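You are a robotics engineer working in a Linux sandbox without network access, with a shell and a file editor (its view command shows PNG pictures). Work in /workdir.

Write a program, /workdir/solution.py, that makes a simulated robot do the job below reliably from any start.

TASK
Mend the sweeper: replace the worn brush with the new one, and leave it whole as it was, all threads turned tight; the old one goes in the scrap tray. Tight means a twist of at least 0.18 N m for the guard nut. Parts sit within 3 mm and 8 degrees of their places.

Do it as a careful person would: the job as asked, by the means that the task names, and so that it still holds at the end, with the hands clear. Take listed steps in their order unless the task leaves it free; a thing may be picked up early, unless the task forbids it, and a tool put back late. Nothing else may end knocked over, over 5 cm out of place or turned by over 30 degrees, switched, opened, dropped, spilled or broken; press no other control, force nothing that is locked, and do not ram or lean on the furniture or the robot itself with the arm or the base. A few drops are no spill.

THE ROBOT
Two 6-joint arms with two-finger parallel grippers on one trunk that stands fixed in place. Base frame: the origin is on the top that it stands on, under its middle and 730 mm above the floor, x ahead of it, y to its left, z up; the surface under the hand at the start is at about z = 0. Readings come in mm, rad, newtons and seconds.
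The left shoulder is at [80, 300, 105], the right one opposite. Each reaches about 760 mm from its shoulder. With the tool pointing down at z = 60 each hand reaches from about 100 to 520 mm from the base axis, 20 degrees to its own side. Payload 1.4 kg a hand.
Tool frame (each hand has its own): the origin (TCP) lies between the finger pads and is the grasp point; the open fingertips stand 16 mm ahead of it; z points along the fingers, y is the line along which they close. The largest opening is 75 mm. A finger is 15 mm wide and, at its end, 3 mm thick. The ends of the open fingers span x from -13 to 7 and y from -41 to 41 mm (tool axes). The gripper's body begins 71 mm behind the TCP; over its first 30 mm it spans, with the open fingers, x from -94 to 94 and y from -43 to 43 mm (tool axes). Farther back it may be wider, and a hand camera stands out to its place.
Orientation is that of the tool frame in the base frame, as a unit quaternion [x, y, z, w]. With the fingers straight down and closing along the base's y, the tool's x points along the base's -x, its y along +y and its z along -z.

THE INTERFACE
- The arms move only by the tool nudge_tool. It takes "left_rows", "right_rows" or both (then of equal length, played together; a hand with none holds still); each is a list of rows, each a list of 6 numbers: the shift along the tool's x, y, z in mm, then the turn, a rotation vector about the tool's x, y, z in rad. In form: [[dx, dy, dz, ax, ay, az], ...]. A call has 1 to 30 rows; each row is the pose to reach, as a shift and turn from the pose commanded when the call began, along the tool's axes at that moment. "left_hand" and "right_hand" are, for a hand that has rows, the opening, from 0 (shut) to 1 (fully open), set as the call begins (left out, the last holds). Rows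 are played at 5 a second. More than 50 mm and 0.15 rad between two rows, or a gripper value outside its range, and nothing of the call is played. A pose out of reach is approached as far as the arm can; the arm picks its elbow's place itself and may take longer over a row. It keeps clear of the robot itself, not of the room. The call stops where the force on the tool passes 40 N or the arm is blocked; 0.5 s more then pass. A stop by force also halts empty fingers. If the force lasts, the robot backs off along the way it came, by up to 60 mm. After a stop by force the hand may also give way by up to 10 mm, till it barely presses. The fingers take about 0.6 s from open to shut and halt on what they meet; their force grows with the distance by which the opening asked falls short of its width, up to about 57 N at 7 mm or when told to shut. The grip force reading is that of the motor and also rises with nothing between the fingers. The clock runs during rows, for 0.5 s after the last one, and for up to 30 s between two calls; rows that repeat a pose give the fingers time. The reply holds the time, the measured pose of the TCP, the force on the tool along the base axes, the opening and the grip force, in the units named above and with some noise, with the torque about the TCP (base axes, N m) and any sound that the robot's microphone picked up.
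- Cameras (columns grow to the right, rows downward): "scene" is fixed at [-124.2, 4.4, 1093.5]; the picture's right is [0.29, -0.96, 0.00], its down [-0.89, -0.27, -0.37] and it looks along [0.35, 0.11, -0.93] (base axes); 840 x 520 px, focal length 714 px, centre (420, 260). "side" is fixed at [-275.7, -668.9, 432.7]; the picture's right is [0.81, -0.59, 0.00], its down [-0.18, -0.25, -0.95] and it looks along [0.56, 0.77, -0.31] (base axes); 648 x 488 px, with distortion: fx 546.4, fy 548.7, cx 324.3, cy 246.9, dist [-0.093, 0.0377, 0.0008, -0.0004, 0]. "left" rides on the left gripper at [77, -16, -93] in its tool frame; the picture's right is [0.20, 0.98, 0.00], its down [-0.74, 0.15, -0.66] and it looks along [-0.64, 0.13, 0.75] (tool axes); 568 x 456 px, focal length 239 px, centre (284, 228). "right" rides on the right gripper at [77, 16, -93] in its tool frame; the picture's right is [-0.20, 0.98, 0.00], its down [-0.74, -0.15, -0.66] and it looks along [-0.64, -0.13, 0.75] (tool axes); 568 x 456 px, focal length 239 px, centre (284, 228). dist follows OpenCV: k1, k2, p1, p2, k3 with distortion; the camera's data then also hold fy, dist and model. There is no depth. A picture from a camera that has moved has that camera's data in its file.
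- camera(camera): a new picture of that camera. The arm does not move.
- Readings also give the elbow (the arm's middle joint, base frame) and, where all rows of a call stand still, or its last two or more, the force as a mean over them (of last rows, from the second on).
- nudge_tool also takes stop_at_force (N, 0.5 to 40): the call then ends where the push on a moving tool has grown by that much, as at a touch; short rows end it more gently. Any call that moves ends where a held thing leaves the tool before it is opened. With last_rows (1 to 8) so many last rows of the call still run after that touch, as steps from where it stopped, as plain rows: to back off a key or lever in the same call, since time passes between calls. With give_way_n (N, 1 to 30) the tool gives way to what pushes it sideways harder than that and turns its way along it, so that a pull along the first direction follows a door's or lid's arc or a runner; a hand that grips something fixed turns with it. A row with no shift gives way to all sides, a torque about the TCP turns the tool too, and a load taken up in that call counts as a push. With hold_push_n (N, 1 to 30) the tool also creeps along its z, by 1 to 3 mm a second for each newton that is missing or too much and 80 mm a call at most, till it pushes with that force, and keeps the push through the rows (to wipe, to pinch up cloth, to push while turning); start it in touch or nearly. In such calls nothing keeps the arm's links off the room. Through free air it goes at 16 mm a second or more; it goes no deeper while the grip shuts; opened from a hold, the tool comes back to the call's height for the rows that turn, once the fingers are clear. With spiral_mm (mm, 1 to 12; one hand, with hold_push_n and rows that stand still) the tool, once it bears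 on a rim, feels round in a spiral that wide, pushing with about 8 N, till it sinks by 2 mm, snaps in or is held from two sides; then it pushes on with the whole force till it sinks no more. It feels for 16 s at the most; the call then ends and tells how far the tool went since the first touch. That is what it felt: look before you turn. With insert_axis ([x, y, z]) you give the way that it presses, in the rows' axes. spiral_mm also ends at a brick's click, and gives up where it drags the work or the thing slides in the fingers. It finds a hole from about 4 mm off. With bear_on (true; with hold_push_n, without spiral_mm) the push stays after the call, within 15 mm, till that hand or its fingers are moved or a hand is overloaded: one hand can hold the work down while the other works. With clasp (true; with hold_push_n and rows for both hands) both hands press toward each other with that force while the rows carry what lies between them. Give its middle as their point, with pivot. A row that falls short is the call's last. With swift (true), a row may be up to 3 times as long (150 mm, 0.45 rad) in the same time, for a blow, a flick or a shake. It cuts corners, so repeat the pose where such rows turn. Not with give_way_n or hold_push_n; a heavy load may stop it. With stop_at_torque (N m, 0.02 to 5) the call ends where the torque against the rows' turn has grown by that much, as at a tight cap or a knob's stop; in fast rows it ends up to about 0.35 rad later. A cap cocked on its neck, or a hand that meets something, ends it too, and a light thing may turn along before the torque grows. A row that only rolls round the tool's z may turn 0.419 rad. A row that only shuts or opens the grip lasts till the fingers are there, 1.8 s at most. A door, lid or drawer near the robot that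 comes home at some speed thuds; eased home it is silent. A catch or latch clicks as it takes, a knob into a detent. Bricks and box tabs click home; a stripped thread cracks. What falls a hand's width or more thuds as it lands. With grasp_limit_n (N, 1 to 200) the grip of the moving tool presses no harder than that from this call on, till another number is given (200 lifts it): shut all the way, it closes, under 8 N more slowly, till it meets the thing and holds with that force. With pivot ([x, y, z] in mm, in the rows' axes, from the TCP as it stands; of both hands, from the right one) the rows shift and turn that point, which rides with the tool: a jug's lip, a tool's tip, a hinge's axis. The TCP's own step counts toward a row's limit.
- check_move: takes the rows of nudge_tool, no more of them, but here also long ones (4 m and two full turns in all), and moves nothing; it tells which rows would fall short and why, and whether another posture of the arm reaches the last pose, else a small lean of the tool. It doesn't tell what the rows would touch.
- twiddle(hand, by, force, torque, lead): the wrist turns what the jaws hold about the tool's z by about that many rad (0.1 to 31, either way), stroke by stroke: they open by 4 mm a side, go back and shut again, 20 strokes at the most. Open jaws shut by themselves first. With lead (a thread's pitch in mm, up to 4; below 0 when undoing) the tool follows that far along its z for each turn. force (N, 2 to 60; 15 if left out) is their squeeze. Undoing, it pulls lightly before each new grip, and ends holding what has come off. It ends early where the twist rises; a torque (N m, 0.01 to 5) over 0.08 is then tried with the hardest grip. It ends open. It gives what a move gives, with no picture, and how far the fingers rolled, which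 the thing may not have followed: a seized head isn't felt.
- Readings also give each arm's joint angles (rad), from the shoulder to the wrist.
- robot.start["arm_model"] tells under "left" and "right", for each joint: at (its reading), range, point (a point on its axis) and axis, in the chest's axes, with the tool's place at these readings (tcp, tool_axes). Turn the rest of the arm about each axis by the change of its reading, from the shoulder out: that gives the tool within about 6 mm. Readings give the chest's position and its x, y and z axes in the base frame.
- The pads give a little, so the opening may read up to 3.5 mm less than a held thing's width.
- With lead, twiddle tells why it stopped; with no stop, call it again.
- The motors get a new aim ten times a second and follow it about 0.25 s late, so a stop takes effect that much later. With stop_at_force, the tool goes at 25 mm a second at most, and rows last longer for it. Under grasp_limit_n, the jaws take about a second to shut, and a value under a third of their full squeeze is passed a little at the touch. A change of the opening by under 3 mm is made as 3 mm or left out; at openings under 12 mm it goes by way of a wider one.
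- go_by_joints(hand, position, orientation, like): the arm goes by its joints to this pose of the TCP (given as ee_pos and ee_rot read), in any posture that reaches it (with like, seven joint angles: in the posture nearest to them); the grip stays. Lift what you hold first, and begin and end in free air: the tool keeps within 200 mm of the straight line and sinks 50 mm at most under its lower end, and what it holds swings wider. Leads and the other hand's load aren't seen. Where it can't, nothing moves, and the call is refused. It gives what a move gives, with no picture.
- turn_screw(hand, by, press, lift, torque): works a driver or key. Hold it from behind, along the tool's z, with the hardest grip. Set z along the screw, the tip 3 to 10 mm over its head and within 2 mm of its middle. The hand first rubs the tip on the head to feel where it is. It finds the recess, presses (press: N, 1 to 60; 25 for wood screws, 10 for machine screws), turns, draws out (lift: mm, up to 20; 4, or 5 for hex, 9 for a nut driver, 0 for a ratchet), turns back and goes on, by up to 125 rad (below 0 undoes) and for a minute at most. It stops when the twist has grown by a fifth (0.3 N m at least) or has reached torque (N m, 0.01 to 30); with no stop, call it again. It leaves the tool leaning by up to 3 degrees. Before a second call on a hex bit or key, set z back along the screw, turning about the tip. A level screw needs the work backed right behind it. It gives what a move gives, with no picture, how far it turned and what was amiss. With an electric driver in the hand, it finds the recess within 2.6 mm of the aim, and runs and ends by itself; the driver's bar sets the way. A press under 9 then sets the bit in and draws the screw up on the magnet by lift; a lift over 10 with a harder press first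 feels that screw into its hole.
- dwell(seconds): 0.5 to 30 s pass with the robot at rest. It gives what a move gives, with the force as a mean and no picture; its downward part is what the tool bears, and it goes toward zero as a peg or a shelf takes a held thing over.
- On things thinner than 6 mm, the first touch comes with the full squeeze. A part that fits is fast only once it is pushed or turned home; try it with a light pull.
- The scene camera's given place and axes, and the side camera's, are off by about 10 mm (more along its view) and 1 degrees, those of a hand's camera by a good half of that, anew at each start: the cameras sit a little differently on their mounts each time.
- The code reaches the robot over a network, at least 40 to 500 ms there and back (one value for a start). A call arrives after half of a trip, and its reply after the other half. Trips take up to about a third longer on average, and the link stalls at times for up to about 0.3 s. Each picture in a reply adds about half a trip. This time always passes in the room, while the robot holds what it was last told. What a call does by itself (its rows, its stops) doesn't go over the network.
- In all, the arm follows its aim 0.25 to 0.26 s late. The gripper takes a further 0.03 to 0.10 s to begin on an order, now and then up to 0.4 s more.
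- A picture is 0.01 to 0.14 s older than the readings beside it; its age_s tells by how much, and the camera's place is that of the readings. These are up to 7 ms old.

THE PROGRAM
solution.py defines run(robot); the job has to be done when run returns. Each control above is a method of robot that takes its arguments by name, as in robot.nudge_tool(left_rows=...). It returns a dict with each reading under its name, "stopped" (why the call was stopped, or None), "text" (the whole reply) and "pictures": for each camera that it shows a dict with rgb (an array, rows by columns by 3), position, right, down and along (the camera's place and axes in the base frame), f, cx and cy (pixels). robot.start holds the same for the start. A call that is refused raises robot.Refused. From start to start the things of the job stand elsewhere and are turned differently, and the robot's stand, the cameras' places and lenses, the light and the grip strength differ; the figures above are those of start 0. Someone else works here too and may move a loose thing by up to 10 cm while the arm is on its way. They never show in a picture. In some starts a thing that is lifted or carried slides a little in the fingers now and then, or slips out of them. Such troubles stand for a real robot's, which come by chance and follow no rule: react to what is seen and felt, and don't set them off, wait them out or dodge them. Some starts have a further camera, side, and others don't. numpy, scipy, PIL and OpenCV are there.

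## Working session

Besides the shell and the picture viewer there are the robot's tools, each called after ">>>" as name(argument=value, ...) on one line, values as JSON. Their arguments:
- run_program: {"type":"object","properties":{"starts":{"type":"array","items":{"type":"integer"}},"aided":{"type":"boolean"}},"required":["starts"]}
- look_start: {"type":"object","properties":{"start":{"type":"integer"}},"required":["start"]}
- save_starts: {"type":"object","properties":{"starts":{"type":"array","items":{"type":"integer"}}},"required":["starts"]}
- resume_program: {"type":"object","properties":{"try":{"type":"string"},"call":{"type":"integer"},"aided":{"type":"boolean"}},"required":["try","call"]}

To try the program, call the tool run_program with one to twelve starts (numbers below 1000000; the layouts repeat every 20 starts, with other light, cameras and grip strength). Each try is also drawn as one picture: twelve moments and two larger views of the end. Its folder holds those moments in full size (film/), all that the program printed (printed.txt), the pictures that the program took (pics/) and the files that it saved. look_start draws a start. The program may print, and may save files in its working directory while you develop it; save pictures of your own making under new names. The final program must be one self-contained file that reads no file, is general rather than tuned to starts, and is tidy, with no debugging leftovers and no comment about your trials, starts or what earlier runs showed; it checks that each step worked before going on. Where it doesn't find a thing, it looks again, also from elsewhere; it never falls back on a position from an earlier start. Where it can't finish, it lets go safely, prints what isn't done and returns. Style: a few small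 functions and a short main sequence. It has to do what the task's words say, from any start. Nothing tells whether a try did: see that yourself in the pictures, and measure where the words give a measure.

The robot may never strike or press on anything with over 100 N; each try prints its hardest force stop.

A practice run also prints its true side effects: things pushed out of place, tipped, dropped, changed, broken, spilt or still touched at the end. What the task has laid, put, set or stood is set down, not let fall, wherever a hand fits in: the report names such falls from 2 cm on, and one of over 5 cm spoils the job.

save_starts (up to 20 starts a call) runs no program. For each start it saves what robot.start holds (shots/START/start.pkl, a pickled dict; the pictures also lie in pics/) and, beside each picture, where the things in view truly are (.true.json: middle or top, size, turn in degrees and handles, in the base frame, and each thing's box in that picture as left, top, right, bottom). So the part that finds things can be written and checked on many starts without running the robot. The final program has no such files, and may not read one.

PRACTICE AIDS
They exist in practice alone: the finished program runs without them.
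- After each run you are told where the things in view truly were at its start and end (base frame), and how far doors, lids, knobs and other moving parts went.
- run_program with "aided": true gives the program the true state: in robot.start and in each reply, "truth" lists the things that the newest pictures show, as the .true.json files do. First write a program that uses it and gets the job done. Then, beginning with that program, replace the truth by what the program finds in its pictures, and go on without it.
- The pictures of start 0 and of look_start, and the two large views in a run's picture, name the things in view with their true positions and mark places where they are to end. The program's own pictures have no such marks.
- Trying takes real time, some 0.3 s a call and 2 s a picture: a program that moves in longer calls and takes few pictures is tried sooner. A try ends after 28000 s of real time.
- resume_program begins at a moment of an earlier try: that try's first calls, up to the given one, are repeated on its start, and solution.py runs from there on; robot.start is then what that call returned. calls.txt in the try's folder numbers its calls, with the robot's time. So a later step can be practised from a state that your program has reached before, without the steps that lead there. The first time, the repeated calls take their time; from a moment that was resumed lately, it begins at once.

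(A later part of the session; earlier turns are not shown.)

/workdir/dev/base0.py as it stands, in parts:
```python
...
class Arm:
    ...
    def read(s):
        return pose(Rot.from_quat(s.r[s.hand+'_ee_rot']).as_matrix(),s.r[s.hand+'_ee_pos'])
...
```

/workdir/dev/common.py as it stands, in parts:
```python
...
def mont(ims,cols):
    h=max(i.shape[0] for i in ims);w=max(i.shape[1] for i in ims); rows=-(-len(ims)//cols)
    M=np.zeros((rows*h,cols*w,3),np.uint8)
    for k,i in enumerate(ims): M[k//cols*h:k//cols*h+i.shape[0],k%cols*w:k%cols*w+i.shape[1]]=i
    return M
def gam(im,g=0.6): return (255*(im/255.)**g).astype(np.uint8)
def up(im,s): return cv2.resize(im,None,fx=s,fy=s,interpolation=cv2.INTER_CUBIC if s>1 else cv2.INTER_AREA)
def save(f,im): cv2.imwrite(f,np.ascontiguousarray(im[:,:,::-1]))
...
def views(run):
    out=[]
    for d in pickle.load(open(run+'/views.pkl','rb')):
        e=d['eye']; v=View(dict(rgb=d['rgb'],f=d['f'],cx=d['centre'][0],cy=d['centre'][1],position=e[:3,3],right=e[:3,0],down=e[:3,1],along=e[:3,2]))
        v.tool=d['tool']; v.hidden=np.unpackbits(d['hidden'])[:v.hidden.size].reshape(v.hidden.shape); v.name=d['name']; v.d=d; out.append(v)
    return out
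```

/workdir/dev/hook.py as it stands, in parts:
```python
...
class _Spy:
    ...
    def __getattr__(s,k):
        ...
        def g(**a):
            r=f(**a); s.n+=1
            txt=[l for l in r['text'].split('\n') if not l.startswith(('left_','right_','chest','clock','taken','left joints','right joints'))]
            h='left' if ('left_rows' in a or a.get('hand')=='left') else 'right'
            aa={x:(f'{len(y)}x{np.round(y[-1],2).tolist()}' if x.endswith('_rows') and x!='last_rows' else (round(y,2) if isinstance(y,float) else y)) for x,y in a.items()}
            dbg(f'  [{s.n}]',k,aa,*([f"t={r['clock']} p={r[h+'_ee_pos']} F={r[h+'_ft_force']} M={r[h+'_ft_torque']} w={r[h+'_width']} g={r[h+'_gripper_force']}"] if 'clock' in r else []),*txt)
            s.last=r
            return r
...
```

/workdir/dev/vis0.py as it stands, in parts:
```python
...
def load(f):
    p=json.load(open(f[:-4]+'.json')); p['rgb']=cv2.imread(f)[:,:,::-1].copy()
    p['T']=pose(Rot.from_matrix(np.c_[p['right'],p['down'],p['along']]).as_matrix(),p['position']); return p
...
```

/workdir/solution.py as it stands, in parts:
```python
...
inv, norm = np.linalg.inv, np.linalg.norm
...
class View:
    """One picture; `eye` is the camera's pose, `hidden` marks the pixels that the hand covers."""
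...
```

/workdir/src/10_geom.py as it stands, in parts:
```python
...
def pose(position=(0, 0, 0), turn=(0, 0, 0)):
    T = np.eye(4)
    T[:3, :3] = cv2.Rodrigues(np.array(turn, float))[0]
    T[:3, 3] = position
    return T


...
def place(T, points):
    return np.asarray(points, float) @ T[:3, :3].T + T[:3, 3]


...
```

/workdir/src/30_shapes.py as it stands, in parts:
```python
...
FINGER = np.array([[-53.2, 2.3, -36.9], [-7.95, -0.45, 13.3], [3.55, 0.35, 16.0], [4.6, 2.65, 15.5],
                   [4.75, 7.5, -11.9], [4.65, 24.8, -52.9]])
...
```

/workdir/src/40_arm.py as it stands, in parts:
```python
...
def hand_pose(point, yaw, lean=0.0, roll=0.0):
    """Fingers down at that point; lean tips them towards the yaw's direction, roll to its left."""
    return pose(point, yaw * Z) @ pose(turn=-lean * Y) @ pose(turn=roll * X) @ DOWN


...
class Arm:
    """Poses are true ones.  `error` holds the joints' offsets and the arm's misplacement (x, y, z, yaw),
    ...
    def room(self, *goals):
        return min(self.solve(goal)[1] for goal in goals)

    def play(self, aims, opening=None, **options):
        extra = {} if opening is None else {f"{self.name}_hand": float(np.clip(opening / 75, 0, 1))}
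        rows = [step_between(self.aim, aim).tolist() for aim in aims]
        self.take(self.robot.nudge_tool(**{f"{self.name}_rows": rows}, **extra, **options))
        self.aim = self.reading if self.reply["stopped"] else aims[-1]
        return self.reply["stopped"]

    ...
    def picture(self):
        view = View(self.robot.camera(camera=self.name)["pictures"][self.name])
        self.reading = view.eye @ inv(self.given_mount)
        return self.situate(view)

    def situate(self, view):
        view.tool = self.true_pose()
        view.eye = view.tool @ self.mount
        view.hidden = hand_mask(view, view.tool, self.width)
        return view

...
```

```bash
cd /workdir; grep RES runs/004_start0/dbg.txt; grep -v camera runs/004_start0/dbg.txt | head -6 | cut -c1-250; grep -v camera runs/004_start0/dbg.txt | tail -44 | sed 's/nudge_tool//; s/left_rows//' | cut -c1-420
```

```text
RES none read-aim [ 1.5  1.8 -1.9] [ 1.3  1.1 -2.1] true-goal [ 2.2  2.4 -2.4] [0.7 0.3 0.2]
RES none read-aim [0.1 3.  2.3] [-0.2  2.2  2.3] true-goal [-0.4  2.2  2.7] [ 0.3 -0.4  0.2]
RES none read-aim [-0.7  0.6  1.5] [-0.9 -0.   1.3] true-goal [-1.5 -1.4  1.3] [ 0.3 -0.4  0.1]
RES none read-aim [ 0.3 -0.5 -2.1] [ 0.2 -1.3 -2.6] true-goal [ 0.1 -1.2 -2.8] [0.8 0.6 0.1]
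RES hold read-aim [ 1.2  2.5 -2.2] [ 1.1  2.  -2.6] true-goal [ 1.8  3.1 -2.4] [0.8 0.4 0.3]
RES hold read-aim [-1.1  3.1  2. ] [-1.2  2.4  1.7] true-goal [-1.4  2.7  2. ] [ 0.4 -0.3  0.2]
RES hold read-aim [-1.8  2.2  2.4] [-1.7  1.8  2.2] true-goal [-2.5  0.2  2. ] [ 0.4 -0.3  0.1]
RES hold read-aim [ 0.4  1.4 -2.5] [ 0.2  0.7 -2.9] true-goal [ 0.6  0.8 -3.1] [0.8 0.5 0. ]
RES d1 read-aim [-1.   0.8 -1.7] [-1.2  0.2 -1.9] true-goal [-0.6  0.9 -1.9] [0.3 0.4 0.1]
RES d1 read-aim [-0.5  0.5  0.7] [-0.6 -0.3  0.5] true-goal [-0.9 -0.2  0.4] [-0.   0.1 -0.1]
RES d1 read-aim [-0.3 -0.6  0. ] [-0.4 -0.9 -0.3] true-goal [-0.7 -1.8 -0.2] [ 0.1  0.1 -0.1]
RES d1 read-aim [-0.6  0.4 -1.1] [-1.  -0.4 -1.2] true-goal [-0.7 -0.  -1.1] [0.2 0.4 0.1]
RES d2 read-aim [ 0.2  0.9 -0.8] [-0.1 -0.2 -0.8] true-goal [-0.1  0.  -1. ] [0.1 0.3 0. ]
RES d2 read-aim [-0.2  0.9  0.2] [-0.3  0.1 -0.2] true-goal [-0.3  0.4 -0. ] [ 0.  -0.1  0. ]
RES d2 read-aim [-0.3  1.1  0.4] [-0.6  0.3  0.3] true-goal [-0.7  0.2  0.2] [ 0.2  0.1 -0.1]
RES d2 read-aim [-0.1  0.3 -2. ] [-0.3 -0.6 -2.1] true-goal [-0.5 -0.9 -2.3] [ 0.2  0.5 -0.2]
RES d3 read-aim [-0.1  0.3 -0.6] [-0.1 -0.3 -0.6] true-goal [ 0.2 -0.1 -0.7] [0.2 0.2 0.1]
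RES d3 read-aim [0.4 0.3 0.1] [ 0.1 -0.5 -0.5] true-goal [-0.2 -0.7  0. ] [ 0.2  0.3 -0.2]
RES d3 read-aim [-0.7  1.3 -0.5] [-0.9  0.4 -0.8] true-goal [-0.8  0.8 -1. ] [0.1 0.2 0. ]
RES d3 read-aim [-0.7  0.8 -0.5] [-1.  -0.2 -1. ] true-goal [-0.8 -0.1 -1.1] [ 0.1  0.3 -0.1]
  [1] nudge_tool {'left_rows': '6x[107.11, 0.01, -32.88, -0.01, -0.19, 0.0]'} t=2.1 p=[290.1, 296.3, 150.7] F=[1.3, -0.6, 0.9] M=[-0.02, -0.03, 0.02] w=74.9 g=0.0
  [2] nudge_tool {'left_rows': '5x[19.7, -109.0, -3.47, 0.11, -0.09, 0.51]'} t=3.7 p=[269.6, 187.9, 148.9] F=[0.5, 0.1, -0.8] M=[0.02, 0.0, 0.01] w=74.9 g=0.1
look  468 0.92 surprise [-1.1  3.6 -0.5] [ 1.4 -0.4 -0.8] left [0.08 0.04 0.07] at [-31.7 100.5 148.6] z [12.8 -6.1]
  [4] nudge_tool {'left_rows': '4x[-21.6, 12.49, 31.36, 0.02, 0.26, -0.02]'} t=5.6 p=[299.2, 183.4, 124.4] F=[-1.7, -0.1, -0.5] M=[0.04, -0.01, 0.0] w=74.9 g=0.0
look  400 0.92 surprise [ 0.8 -1.4  0.8] [-0.  -0.3 -0.2] left [ 0.02 -0.01 -0.  ] at [ -1.3  94.8 124.9] z [0.6 0.3]
  [6] nudge_tool {'left_rows': '1x[-11.83, 8.16, -4.19, 0.0, 0.0, -0.0]'} t=6.6 p=[313.7, 184.4, 129.8] F=[-0.6, -0.5, 0.1] M=[0.01, 0.05, 0.0] w=74.9 g=0.1
look d3 409 0.94 surprise [ 0.   0.3 -0.2] [-0.   0.   0.1] left [-0.    0.01 -0.02] at [ -0.8  97.8 124. ] z [-0.2  0.1]
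RES d3 read-aim [-0.7  1.3 -0.5] [-0.9  0.4 -0.8] true-goal [-0.8  0.8 -1. ] [0.1 0.2 0. ]
  [63]  {'': '1x[-7.32, -13.66, -9.85, -0.0, 0.0, 0.0]'} t=66.5 p=[299.6, 171.2, 134.5] F=[-0.8, 0.2, -0.9] M=[-0.06, -0.03, -0.02] w=74.9 g=0.0
  [64]  {'': '11x[7.23, 13.36, 9.72, -0.0, -0.0, 0.0]'} t=69.3 p=[299.5, 185.0, 124.0] F=[0.0, 0.6, 0.2] M=[-0.01, -0.02, 0.0] w=74.9 g=0.1
look d3 401 0.93 surprise [ 0.2  0.1 -0.1] [-0. -0.  0.] left [ 0.    0.   -0.01] at [ -0.8  96.9 123.9] z [-0.3  0.1]
RES d3 read-aim [-0.7  0.8 -0.5] [-1.  -0.2 -1. ] true-goal [-0.8 -0.1 -1.1] [ 0.1  0.3 -0.1]
  [66]  {'': '3x[44.8, -44.4, 5.42, 0.0, 0.0, 0.0]', 'left_hand': 0.4} t=70.7 p=[242.6, 167.7, 120.2] F=[1.1, -1.1, -0.1] M=[0.0, 0.0, 0.02] w=30.4 g=0.0
  [67]  {'': '1x[0.03, 0.44, 20.0, -0.0, -0.0, 0.0]'} t=71.5 p=[239.8, 167.1, 100.8] F=[0.8, -0.9, 0.3] M=[0.01, 0.02, -0.02] w=30.4 g=0.0
look  274 0.87 surprise [-0.1  0.2  0.2] [0.2 0.  0. ] left [ 0.   -0.02  0.05] at [-60.1  79.7 100.6] z [-0.4  0.2]
  [69]  {'': '1x[-0.2, -0.16, 0.16, 0.0, -0.0, 0.0]'} t=72.5 p=[239.6, 166.8, 100.1] F=[1.3, -0.5, 0.2] M=[-0.01, 0.01, 0.04] w=30.4 g=0.0
look  271 0.86 surprise [-0.1  0.3 -0.2] [0. 0. 0.] left [-0.01 -0.   -0.01] at [-60.3  79.7 100.1] z [-0.4  0.2]
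  [71]  {'': '8x[-0.15, 0.29, 19.78, 0.0, -0.0, 0.0]', 'stop_at_force': 4} t=74.9 p=[240.4, 167.1, 88.3] F=[-0.1, -0.5, -1.3] M=[0.0, -0.02, 0.0] w=30.4 g=0.1 stopped in row 8 (left hand): the force on the tool changed by as much as was asked; the commanded pose now lies on the row's line, as far along as the tool got
stopped in row 8 (left hand): the force on the tool changed by as much as was asked; the commanded pose now lies on the row's line, as far along as the tool got
look touch 233 0.86 surprise [-0.1 -0.3  0.1] [-0.  -0.1 -0.2] left [ 0.   -0.01 -0.02] at [-59.9  79.3  88.2] z [ 0.1 -0.1]
  [73]  {'': '2x[0.0, 0.0, 0.0, 0.0, -0.0, -0.0]'} t=76.1 p=[240.4, 167.3, 88.4] F=[0.3, -0.4, -0.4] M=[-0.01, -0.02, 0.06] w=30.4 g=0.1
look touch2 235 0.86 surprise [-0.1 -0.2 -0.1] [-0. -0. -0.] left [-0.01 -0.01 -0.02] at [-59.9  79.3  88.2] z [ 0.1 -0.1]
  [75]  {'': '2x[0.14, -1.11, -31.62, 0.0, 0.01, -0.01]', 'left_hand': 0.4} t=77.3 p=[239.5, 168.2, 115.5] F=[-0.3, -0.6, -1.3] M=[-0.03, -0.02, 0.01] w=30.4 g=0.0
  [76]  {'': '1x[0.03, 0.5, 19.99, -0.0, -0.0, 0.0]'} t=78.1 p=[240.3, 166.7, 99.4] F=[1.2, -1.0, 1.0] M=[0.01, 0.02, 0.01] w=30.4 g=0.0
look  270 0.86 surprise [-0.3 -0.3 -0.1] [ 0.   0.  -0.1] left [-0.   -0.01  0.01] at [-59.8  79.1  99.3] z [-0.2  0.1]
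  [78]  {'': '1x[-0.12, 0.34, -0.1, -0.0, -0.0, -0.0]'} t=79.1 p=[240.4, 167.0, 99.5] F=[1.0, 0.1, 0.3] M=[0.0, 0.0, -0.01] w=30.4 g=0.0
look  269 0.86 surprise [0.1 0.2 0. ] [ 0.  -0.   0.1] left [-0.01 -0.    0.  ] at [-59.9  79.1  99.3] z [-0.2  0.1]
  [80]  {'': '9x[0.06, 0.29, 20.02, 0.0, 0.0, 0.0]', 'stop_at_force': 4} t=81.5 p=[239.6, 167.5, 88.5] F=[-0.5, 0.5, 0.5] M=[0.0, -0.03, 0.01] w=30.4 g=0.1 stopped in row 8 (left hand): the force on the tool changed by as much as was asked; the commanded pose now lies on the row's line, as far along as the tool got
stopped in row 8 (left hand): the force on the tool changed by as much as was asked; the commanded pose now lies on the row's line, as far along as the tool got
look touch 233 0.87 surprise [0.  0.  0.3] [-0.  -0.1  0. ] left [-0.01  0.    0.  ] at [-60.7  79.7  88.4] z [-0.  0.]
  [82]  {'': '2x[0.0, 0.0, 0.0, -0.0, 0.0, -0.0]'} t=82.7 p=[239.5, 167.5, 88.6] F=[0.6, 0.4, -0.7] M=[0.03, -0.01, 0.0] w=30.4 g=0.1
look touch2 231 0.86 surprise [0.1 0.  0. ] [0. 0. 0.] left [0.   0.   0.01] at [-60.7  79.7  88.4] z [-0.  0.]
  [84]  {'': '2x[-0.71, -1.3, -41.13, 0.0, 0.0, 0.0]', 'left_hand': 0.6} t=84.0 p=[238.7, 167.9, 126.5] F=[-0.7, 0.6, -2.0] M=[0.01, -0.03, 0.01] w=45.2 g=0.1
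  [85]  {'': '3x[-44.7, 44.46, 7.1, -0.0, -0.0, 0.0]'} t=85.2 p=[298.2, 184.7, 122.0] F=[-0.4, 0.5, -1.1] M=[-0.01, -0.01, 0.02] w=45.2 g=0.2
  [86]  {'': '1x[0.06, 0.25, 10.0, 0.0, -0.0, -0.0]'} t=86.0 p=[300.8, 184.3, 114.5] F=[-0.5, 0.3, -0.3] M=[0.01, 0.0, 0.0] w=45.2 g=0.1
look  397 0.92 surprise [-0.2 -0.4 -0.1] [-0.1  0.1 -0. ] left [ 0.01  0.01 -0.02] at [ -0.   95.8 114.8] z [-0.2 -0. ]
  [88]  {'': '1x[0.02, 0.46, -0.1, -0.0, -0.0, -0.0]'} t=87.0 p=[300.7, 183.9, 113.0] F=[0.3, -0.5, 1.1] M=[0.03, 0.04, 0.0] w=45.2 g=0.1
look  396 0.93 surprise [0.2 0.1 0. ] [-0.1  0.   0. ] left [ 0.03  0.01 -0.  ] at [  0.2  95.7 113.4] z [-0.1 -0. ]
  [90]  {'': '1x[0.16, 0.14, 13.04, -0.0, 0.0, 0.0]'} t=88.0 p=[301.1, 184.0, 101.2] F=[-0.3, 0.1, 0.9] M=[0.05, 0.02, 0.01] w=45.2 g=0.1
look  364 0.93 surprise [-0.2 -0.2 -0.3] [-0.  0. -0.] left [ 0.    0.   -0.02] at [  0.4  95.6 101.3] z [ 0.1 -0.2]
  [92]  {'': '1x[-0.07, 0.23, -0.29, -0.0, -0.0, -0.0]'} t=89.0 p=[301.0, 184.0, 101.2] F=[0.8, -0.9, 0.9] M=[-0.02, -0.02, 0.0] w=45.2 g=0.1
look pre 359 0.92 surprise [ 0.1 -0.1 -0.1] [-0. -0. -0.] left [ 0.01  0.   -0.  ] at [  0.4  95.7 101.3] z [ 0.1 -0.2]
  [94] twiddle {'hand': 'left', 'by': -6.3, 'force': 30, 'lead': -1.0} t=142.7 p=[298.5, 186.3, 101.4] F=[-0.7, 0.1, 0.6] M=[0.05, -0.02, 0.0] w=58.9 g=0.0 fingers rolled: -6.301 strokes: 5
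look tw 350 0.93 surprise [0.7 0.6 0.1] [-0.  -0.   0.1] left [ 0.03  0.02 -0.01] at [ -1.7  98.2 101.5] z [0.5 0.2]
  [96] twiddle {'hand': 'left', 'by': -6.3, 'force': 30, 'lead': -1.0} t=180.3 p=[299.4, 186.0, 103.2] F=[0.8, 0.3, -0.5] M=[0.01, 0.0, 0.01] w=39.1 g=0.0 fingers rolled: -6.301 strokes: 4
look tw 370 0.92 surprise [-0.5  0.  -0. ] [ 0.   0.1 -0. ] left [0.   0.   0.01] at [ -1.2  98.  103.2] z [ 1.9 -0.7]
  [98] twiddle {'hand': 'left', 'by': -6.3, 'force': 30, 'lead': -1.0} t=218.4 p=[299.7, 186.4, 103.3] F=[0.6, 0.6, 0.4] M=[-0.03, 0.01, -0.01] w=39.1 g=0.0 fingers rolled: -6.301 strokes: 4
look tw 369 0.92 surprise [-0.1 -0.3 -0.1] [ 0.  -0.  -0.1] left [ 0.01 -0.    0.  ] at [ -0.9  97.8 103.3] z [ 2.5 -0.7]
  [100] twiddle {'hand': 'left', 'by': -6.3, 'force': 30, 'lead': -1.0} t=257.6 p=[298.2, 186.8, 103.4] F=[-0.6, 0.0, 0.3] M=[0.04, -0.04, -0.01] w=38.8 g=0.1 fingers rolled: -6.301 strokes: 4
look tw 382 0.93 surprise [-0.   0.2  0.2] [-0. -0.  0.] left [-0.01  0.   -0.  ] at [ -2.1  98.6 103.4] z [ 2.9 -1.3]
```

```bash
cd /workdir; ls -la --time-style=full-iso runs/004_start0 | cut -c30-; tail -8 runs/004_start0/calls.txt | cut -c1-200; ls -la --time-style=full-iso runs/004_start0/pics | tail -12 | cut -c30-; cat > /tmp/v.py <<'E'
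exec(open('/workdir/dev/common.py').read())
V=views('runs/004_start0')
save('/tmp/a.png',mont([up(gam(v.rgb[110:290,170:400]),2.4) for v in V[-5:-2]+V[-1:]],2))
E
python3 /tmp/v.py
```

```text
 4096 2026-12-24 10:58:20.465434818 +0000 .
 4096 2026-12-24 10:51:36.333420048 +0000 ..
 1947 1970-01-01 00:00:00.000000000 +0000 calls.txt
18566 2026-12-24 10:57:54.097433855 +0000 dbg.txt
 4096 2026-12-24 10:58:20.445434818 +0000 film
56853 1970-01-01 00:00:00.000000000 +0000 film.png
 4096 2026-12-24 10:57:54.057006515 +0000 pics
    0 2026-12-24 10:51:36.831337290 +0000 printed.txt
22679 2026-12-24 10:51:36.339735939 +0000 solution.py
75912 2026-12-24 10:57:54.109433855 +0000 views.pkl
94 142.7 s twiddle
95 142.8 s camera
96 180.3 s twiddle
97 180.4 s camera
98 218.4 s twiddle
99 218.5 s camera
100 257.6 s twiddle
101 257.6 s camera
97 1970-01-01 00:00:00.000000000 +0000 105_left.json
07 1970-01-01 00:00:00.000000000 +0000 105_left.png
94 1970-01-01 00:00:00.000000000 +0000 107_left.json
53 1970-01-01 00:00:00.000000000 +0000 107_left.png
95 1970-01-01 00:00:00.000000000 +0000 110_left.json
08 1970-01-01 00:00:00.000000000 +0000 110_left.png
97 1970-01-01 00:00:00.000000000 +0000 113_left.json
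51 1970-01-01 00:00:00.000000000 +0000 113_left.png
96 1970-01-01 00:00:00.000000000 +0000 116_left.json
31 1970-01-01 00:00:00.000000000 +0000 116_left.png
97 1970-01-01 00:00:00.000000000 +0000 119_left.json
79 1970-01-01 00:00:00.000000000 +0000 119_left.png
```

View /tmp/a.png

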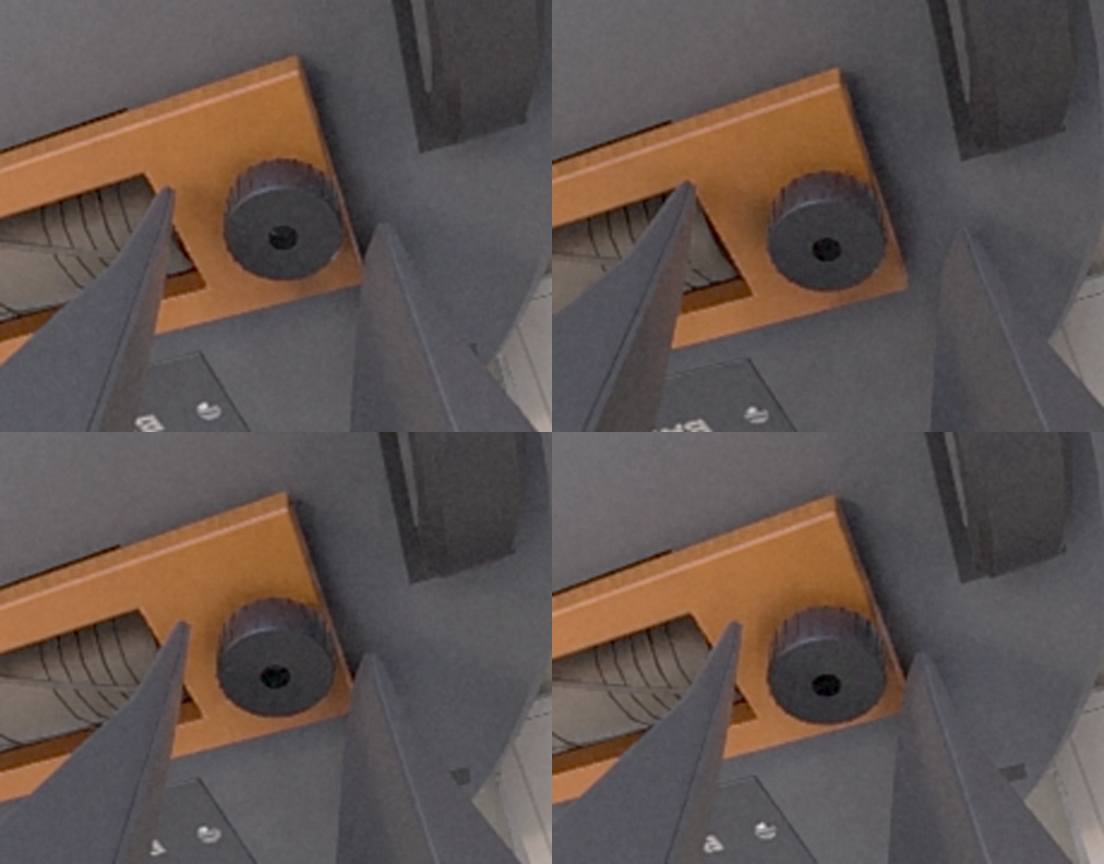

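```bash
cd /workdir; for d in runs/003*; do echo $d $(stat -c %y $d/solution.py $d/log.pkl | cut -c12-19); done; python3 - <<'E'
import re
s=open('src/40_arm.py').read()
s=s.replace('''        view = View(self.robot.camera(camera=self.name)["pictures"][self.name])
        self.reading = view.eye @ inv(self.given_mount)
        return self.situate(view)
''','''        return self.situate(View(self.robot.camera(camera=self.name)["pictures"][self.name]))
''')
open('src/40_arm.py','w').write(s)
E
```

```text
runs/003_start0 10:38:05 10:39:19
runs/003_start11 10:38:05 10:39:28
runs/003_start18 10:38:04 10:39:27
runs/003_start2 10:38:27 10:39:30
runs/003_start4 10:38:03 10:39:15
runs/003_start8 10:38:27 10:39:38
```

```bash
cd /workdir; cat >> src/40_arm.py <<'E'
def pinch_pose(point, yaw, lean, roll=0.0):
    """The hand that pinches at that spot of the floor plan with its fingertips at that height."""
    T = hand_pose((0, 0, 0), yaw, lean, roll)
    lowest = place(T, FINGER[1:3] * [1, 0, 1])[:, 2].min()
    return pose(np.array(point, float) - [*place(T, [-3, 0, 10])[:2], lowest]) @ T


E
cat > /tmp/h.py <<'E'
exec(open('/workdir/dev/common.py').read())
class Rb: start=pickle.load(open('shots/0/start.pkl','rb'))
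A=[Arm(Rb,'left'),Arm(Rb,'right')]
rad=np.radians
import time; t=time.time()
for (x,y) in [(300,90),(350,40),(400,40),(400,-10),(400,-110)]:
  for nm,dy in [('L',97),('R',-97)]:
    a=A[0] if dy>0 else A[1]
    b=np.arctan2(y+dy-300*a.side,x-60)
    for lean in (5,15,25):
        s=''
        for d in range(-130,131,10):
            r=a.room(*[pinch_pose([x,y+dy,z],b+rad(d),rad(lean)) for z in (82,100)])
            s+='#' if r>0.15 else '+' if r>0.07 else '-' if r>0 else '.'
        print(str((x,y)).ljust(12),nm,int(np.degrees(b)),str(lean).ljust(2),s[:13],s[13],s[14:])
print(time.time()-t)
for (x,y) in [(300,90),(400,40),(400,-10),(400,-60),(400,-110)]:
  for a in A:
    for yaw in (-90,90):
        s=''
        for lean in range(-30,46,5):
            r=a.room(*[pinch_pose([x,y,z],rad(yaw),rad(lean)) for z in (60,100)])
            s+='#' if r>0.15 else '+' if r>0.07 else '-' if r>0 else '.'
        print(str((x,y)).ljust(12),'centre',a.name.ljust(5),str(yaw).ljust(3),s[:6],s[6],s[7:])
E
python3 /tmp/h.py
```

```text
(300, 90)    L -25 5  .-########### # ###########-.
(300, 90)    L -25 15 ..+########## # ##########+..
(300, 90)    L -25 25 ...+######### # #########+...
(300, 90)    R 50 5  .-++######### # #########++-.
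(300, 90)    R 50 15 ..-++######## # ########++-..
(300, 90)    R 50 25 ....+######## # ########+....
(350, 40)    L -29 5  .-########### # ###########-.
(350, 40)    L -29 15 ..++######### # #########++..
(350, 40)    L -29 25 ...-######### # #########-...
(350, 40)    R 39 5  .-++######### # #########++-.
(350, 40)    R 39 15 ..-++######## # ########++-..
(350, 40)    R 39 25 ....+######## # ########+....
(400, 40)    L -25 5  .-+########## # ##########+-.
(400, 40)    L -25 15 ..-++######## # ########++-..
(400, 40)    L -25 25 ...-+######## # ########+-...
(400, 40)    R 35 5  .-----+++++++ + +++++++-----.
(400, 40)    R 35 15 ....-+####### # #######+-....
(400, 40)    R 35 25 ....-+####### # #######+-....
(400, -10)   L -32 5  .-+++++++++++ + +++++++++++-.
(400, -10)   L -32 15 ...-++####### # #######++-...
(400, -10)   L -32 25 ....-######## # ########-....
(400, -10)   R 29 5  .-+++++###### # ######+++++-.
(400, -10)   R 29 15 ..--+######## # ########+--..
(400, -10)   R 29 25 ....+######## # ########+....
(400, -110)  L -42 5  ............. . .............
(400, -110)  L -42 15 .......-+#### # ####+-.......
(400, -110)  L -42 25 ......+###### # ######+......
(400, -110)  R 15 5  .-########### # ###########-.
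(400, -110)  R 15 15 ..++######### # #########++..
(400, -110)  R 15 25 ...-+######## # ########+-...
1.1783034801483154
(300, 90)    centre left  -90 ...-++ # #########
(300, 90)    centre left  90  +--... . .........
(300, 90)    centre right -90 ...... . .........
(300, 90)    centre right 90  ...... . .-#######
(400, 40)    centre left  -90 ...... . -+#######
(400, 40)    centre left  90  ---... . .........
(400, 40)    centre right -90 ...... . .........
(400, 40)    centre right 90  ...... . ..-######
(400, -10)   centre left  -90 ...... . ..+######
(400, -10)   centre left  90  ...... . .........
(400, -10)   centre right -90 ...... . .........
(400, -10)   centre right 90  ...... . .-#######
(400, -60)   centre left  -90 ...... . ...+#####
(400, -60)   centre left  90  ...... . .........
(400, -60)   centre right -90 +++--. . .........
(400, -60)   centre right 90  ...... . +########
(400, -110)  centre left  -90 ...... . .....####
(400, -110)  centre left  90  ...... . .........
(400, -110)  centre right -90 ####++ + -........
(400, -110)  centre right 90  .....- + #########
```

```bash
cd /workdir; ls; ls src dev runs; cat src/10_geom.py src/20_fit.py
```

```text
dev
pics
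runs
shots
solution.py
src
start0
dev:
ba.py
base0.py
common.py
deckfit.py
exp1.py
exp_common.py
finger.pkl
fingerfit.py
hook.py
kin.py
mk.sh
mont.py
vis0.py

runs:
002_start0
003_start0
003_start11
003_start18
003_start2
003_start4
003_start8
004_start0

src:
10_geom.py
20_fit.py
30_shapes.py
40_arm.py
import cv2
import numpy as np
from scipy.ndimage import map_coordinates
from scipy.spatial.transform import Rotation

inv, norm = np.linalg.inv, np.linalg.norm
X, Y, Z = np.eye(3)


# ---------------------------------------------------------------- poses (4 x 4 matrices, mm)

def pose(position=(0, 0, 0), turn=(0, 0, 0)):
    T = np.eye(4)
    T[:3, :3] = cv2.Rodrigues(np.array(turn, float))[0]
    T[:3, 3] = position
    return T


def frame(position, axes):
    return pose(position, Rotation.from_matrix(axes).as_rotvec())


def turn_of(T):
    return Rotation.from_matrix(T[:3, :3]).as_rotvec()


def place(T, points):
    return np.asarray(points, float) @ T[:3, :3].T + T[:3, 3]


def unit(v):
    return v / np.maximum(norm(v, axis=-1, keepdims=True), 1e-9)


# ---------------------------------------------------------------- outlines and their fit to a picture
# An outline is an array of rows: point (3), tangent (3), colour channel, sign.  With sign +1 the
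# channel is higher to the left of the tangent, as the camera sees it.

GREY, WARM, GREEN, RED = range(4)
CHANNELS = np.array([[1 / 3, 1 / 3, 1 / 3], [0.7, 0, -0.7], [-0.7, 1, -0.3], [0.7, -0.7, 0]], np.float32)


def stroke(a, b, channel, sign=1, gap=3.0, trim=1.5):
    a, b = np.array(a, float), np.array(b, float)
    length = norm(b - a)
    n = max(2, int(length / gap))
    along = np.linspace(min(trim, length / 3), length - min(trim, length / 3), n)[:, None]
    tangent = (b - a) / length
    return np.hstack([a + along * tangent, np.tile([*tangent, channel, sign], (n, 1))])


def corners(x, y, z, half_x, half_y):
    return np.array([[x + i * half_x, y + j * half_y, z] for i, j in ((1, -1), (1, 1), (-1, 1), (-1, -1))], float)


def loop(points, channel, sign=1, gap=3.0):
    return np.vstack([stroke(a, b, channel, sign, gap) for a, b in zip(points, np.roll(points, -1, 0))])


def ring(centre, radius, channel, sign, n):
    a = (np.arange(n) + 0.5) * 2 * np.pi / n
    c, s, o = np.cos(a), np.sin(a), np.zeros(n)
    return np.c_[centre + radius * np.c_[c, s, o], -s, c, o, o + channel, o + sign]


def moved(T, outline):
    return np.c_[place(T, outline[:, :3]), outline[:, 3:6] @ T[:3, :3].T, outline[:, 6:]]


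class View:
    """One picture; `eye` is the camera's pose, `hidden` marks the pixels that the hand covers."""

    def __init__(self, picture):
        self.rgb = picture["rgb"]
        self.f, self.centre = picture["f"], np.array([picture["cx"], picture["cy"]])
        self.eye = frame(picture["position"], np.c_[picture["right"], picture["down"], picture["along"]])
        self.smooth = cv2.GaussianBlur(self.rgb.astype(np.float32), (0, 0), 0.6)
        self.planes = np.moveaxis(self.smooth @ CHANNELS.T, 2, 0)
        self.hidden = np.zeros(self.rgb.shape[:2], np.uint8)

    def pixels(self, in_camera):
        return in_camera[..., :2] / np.maximum(in_camera[..., 2:], 1.0) * self.f + self.centre

    def project(self, points):
        return self.pixels(place(inv(self.eye), points))

    def on_level(self, pixels, z):
        pixels = np.asarray(pixels, float)
        rays = np.concatenate([(pixels - self.centre) / self.f, np.ones_like(pixels[..., :1])], -1) @ self.eye[:3, :3].T
        return self.eye[:3, 3] + rays * (z - self.eye[2, 3]) / np.minimum(rays[..., 2:], -1e-3)

    def shows(self, pixels):
        h, w = self.hidden.shape
        u, v = np.clip(pixels[..., 0], 0, w - 1).astype(int), np.clip(pixels[..., 1], 0, h - 1).astype(int)
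        return (u > 2) & (u < w - 3) & (v > 2) & (v < h - 3) & (self.hidden[v, u] == 0)

    def trace(self, outline):
        """Pixels and uphill normals of an outline that is given in the camera's frame."""
        at = self.pixels(outline[:, :3])
        tangent = unit(self.pixels(outline[:, :3] + 0.1 * outline[:, 3:6]) - at)
        return at, tangent[:, ::-1] * [1, -1] * outline[:, 7:]

    def edges(self, at, normal, channel, reach):
        """The steepest rise along each normal: its offset in pixels and its contrast."""
        steps = np.arange(-reach - 1.5, reach + 1.6, 0.5)
        side = normal[:, None, None, ::-1] * [1, -1] * np.array([-1, 0, 1])[:, None]
        p = at[:, None, None] + steps[:, None, None] * normal[:, None, None] + side - 0.5
        level = np.broadcast_to(channel[:, None, None], p.shape[:3])
        profile = map_coordinates(self.planes, [level, p[..., 1], p[..., 0]], order=1, mode="nearest").mean(2)
        rise, steps = profile[:, 4:] - profile[:, :-4], steps[2:-2]
        rows, i = np.arange(len(at)), np.argmax(rise * (1 - 0.4 * (steps / (reach + 0.5)) ** 2), 1)
        i = np.clip(i, 1, len(steps) - 2)
        a, b, c = rise[rows, i - 1], rise[rows, i], rise[rows, i + 1]
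        offset = steps[i] + 0.5 * np.clip(0.5 * (a - c) / np.minimum(a - 2 * b + c, -1e-6), -1, 1)
        grey = map_coordinates(self.planes[GREY], [at[:, 1], at[:, 0]], order=1, mode="nearest")
        return offset, b / (grey + 20)


class Fit:
    """Fits the pose of a shape near a guess.  `shape(eye)` gives its outline as seen from that point of
    its own frame; `slack` is the guess's uncertainty along and about the shape's axes."""

    def __init__(self, view, shape, guess, slack, reaches=(6, 4, 2.5, 2), shift=None):
        self.view, self.shape, self.guess, self.slack = view, shape, guess, np.array(slack, float)
        self.x = np.zeros(6)
        for reach in reaches:
            self.refine(reach, shift)
            shift = None
        self.pose = self.pose_at(self.x)

    def pose_at(self, x):
        return self.guess @ pose(x[:3] * self.slack[:3], x[3:] * self.slack[3:])

    def refine(self, reach, shift):
        view, to_camera = self.view, inv(self.view.eye)
        T = to_camera @ self.pose_at(self.x)
        outline = self.shape(inv(T)[:3, 3])
        at, normal = view.trace(moved(T, outline))
        if shift is not None:
            at = shift(at)
        seen = view.shows(at) & (place(T, outline[:, :3])[:, 2] > 20)
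        outline, at, normal = outline[seen], at[seen], normal[seen]
        offset, contrast = view.edges(at, normal, outline[:, 6], reach)
        target, trust = at + offset[:, None] * normal, np.clip((contrast - 0.02) / 0.08, 0, 1)

        def misses(x):
            return ((view.pixels(place(to_camera @ self.pose_at(x), outline[:, :3])) - target) * normal).sum(1)

        for spread in reach * np.array([3 if shift else 0.6, 0.6, 0.3, 0.2]):
            miss = misses(self.x)
            slope = np.array([(misses(self.x + 1e-3 * e) - miss) / 1e-3 for e in np.eye(6)])
            weight = trust / (1 + (miss / spread) ** 2) ** 2 / max(0.6, spread) ** 2
            self.firmness = slope * weight @ slope.T + np.eye(6)
            self.x = self.x - np.linalg.solve(self.firmness, slope * weight @ miss + self.x)
        self.outline, self.miss = outline, misses(self.x)
        self.hits = (abs(self.miss) < 1.0) & (trust > 0.3)
        self.count, self.share = int(self.hits.sum()), self.hits.sum() / max(len(outline), 1)


def likely_shifts(view, outline, radius, keep):
    """Shifts, turns and zooms of the picture that lay the outline on edges, the best first."""
    at, normal = view.trace(moved(inv(view.eye), outline))
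    near = np.all(abs(at - view.centre) < view.centre + radius, 1)
    at, normal, channel = at[near][::2], normal[near][::2], outline[near, 6][::2].astype(int)
    if len(at) < 8:
        return []
    soft = np.array([cv2.GaussianBlur(p, (0, 0), 1.8) for p in view.planes])
    dv, du = np.array(np.gradient(soft, axis=(1, 2))) / (soft[GREY] + 20) * (view.hidden == 0)
    scale = 0.015 + np.hypot(du, dv)
    pad = ((0, 0), (3 * radius + 40,) * 2, (3 * radius + 40,) * 2)
    du, dv = np.pad(du / scale, pad), np.pad(dv / scale, pad)
    middle, found = at.mean(0), []
    for angle in (-0.07, -0.035, 0, 0.035, 0.07):
        for zoom in (0.94, 0.97, 1, 1.03, 1.06):
            M = zoom * pose(turn=angle * Z)[:2, :2]
            score = 0
            for (u, v), n, c in zip(((at - middle) @ M + middle).astype(int) + pad[1][0], normal, channel):
                window = c, slice(v - radius, v + radius + 1, 2), slice(u - radius, u + radius + 1, 2)
                score = score + np.maximum(n[0] * du[window] + n[1] * dv[window], 0) ** 2
            v, u = np.unravel_index(np.argmax(score), score.shape)
            found.append((score[v, u], M, middle + 2 * np.array([u, v]) - radius))
    found.sort(key=lambda f: -f[0])
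    return [lambda p, M=M, to=to: (p - middle) @ M + to for _, M, to in found[:keep]]


def search(view, shape, guess, slack, radius=40):
    """A fit from a rough guess."""
    outline = moved(guess, shape(place(inv(guess), view.eye[:3, 3])))
    shifts = [None] + likely_shifts(view, outline, radius, 4)
    return max((Fit(view, shape, guess, slack, (7, 6, 4, 2.5, 2), s) for s in shifts), key=lambda f: f.count)
```

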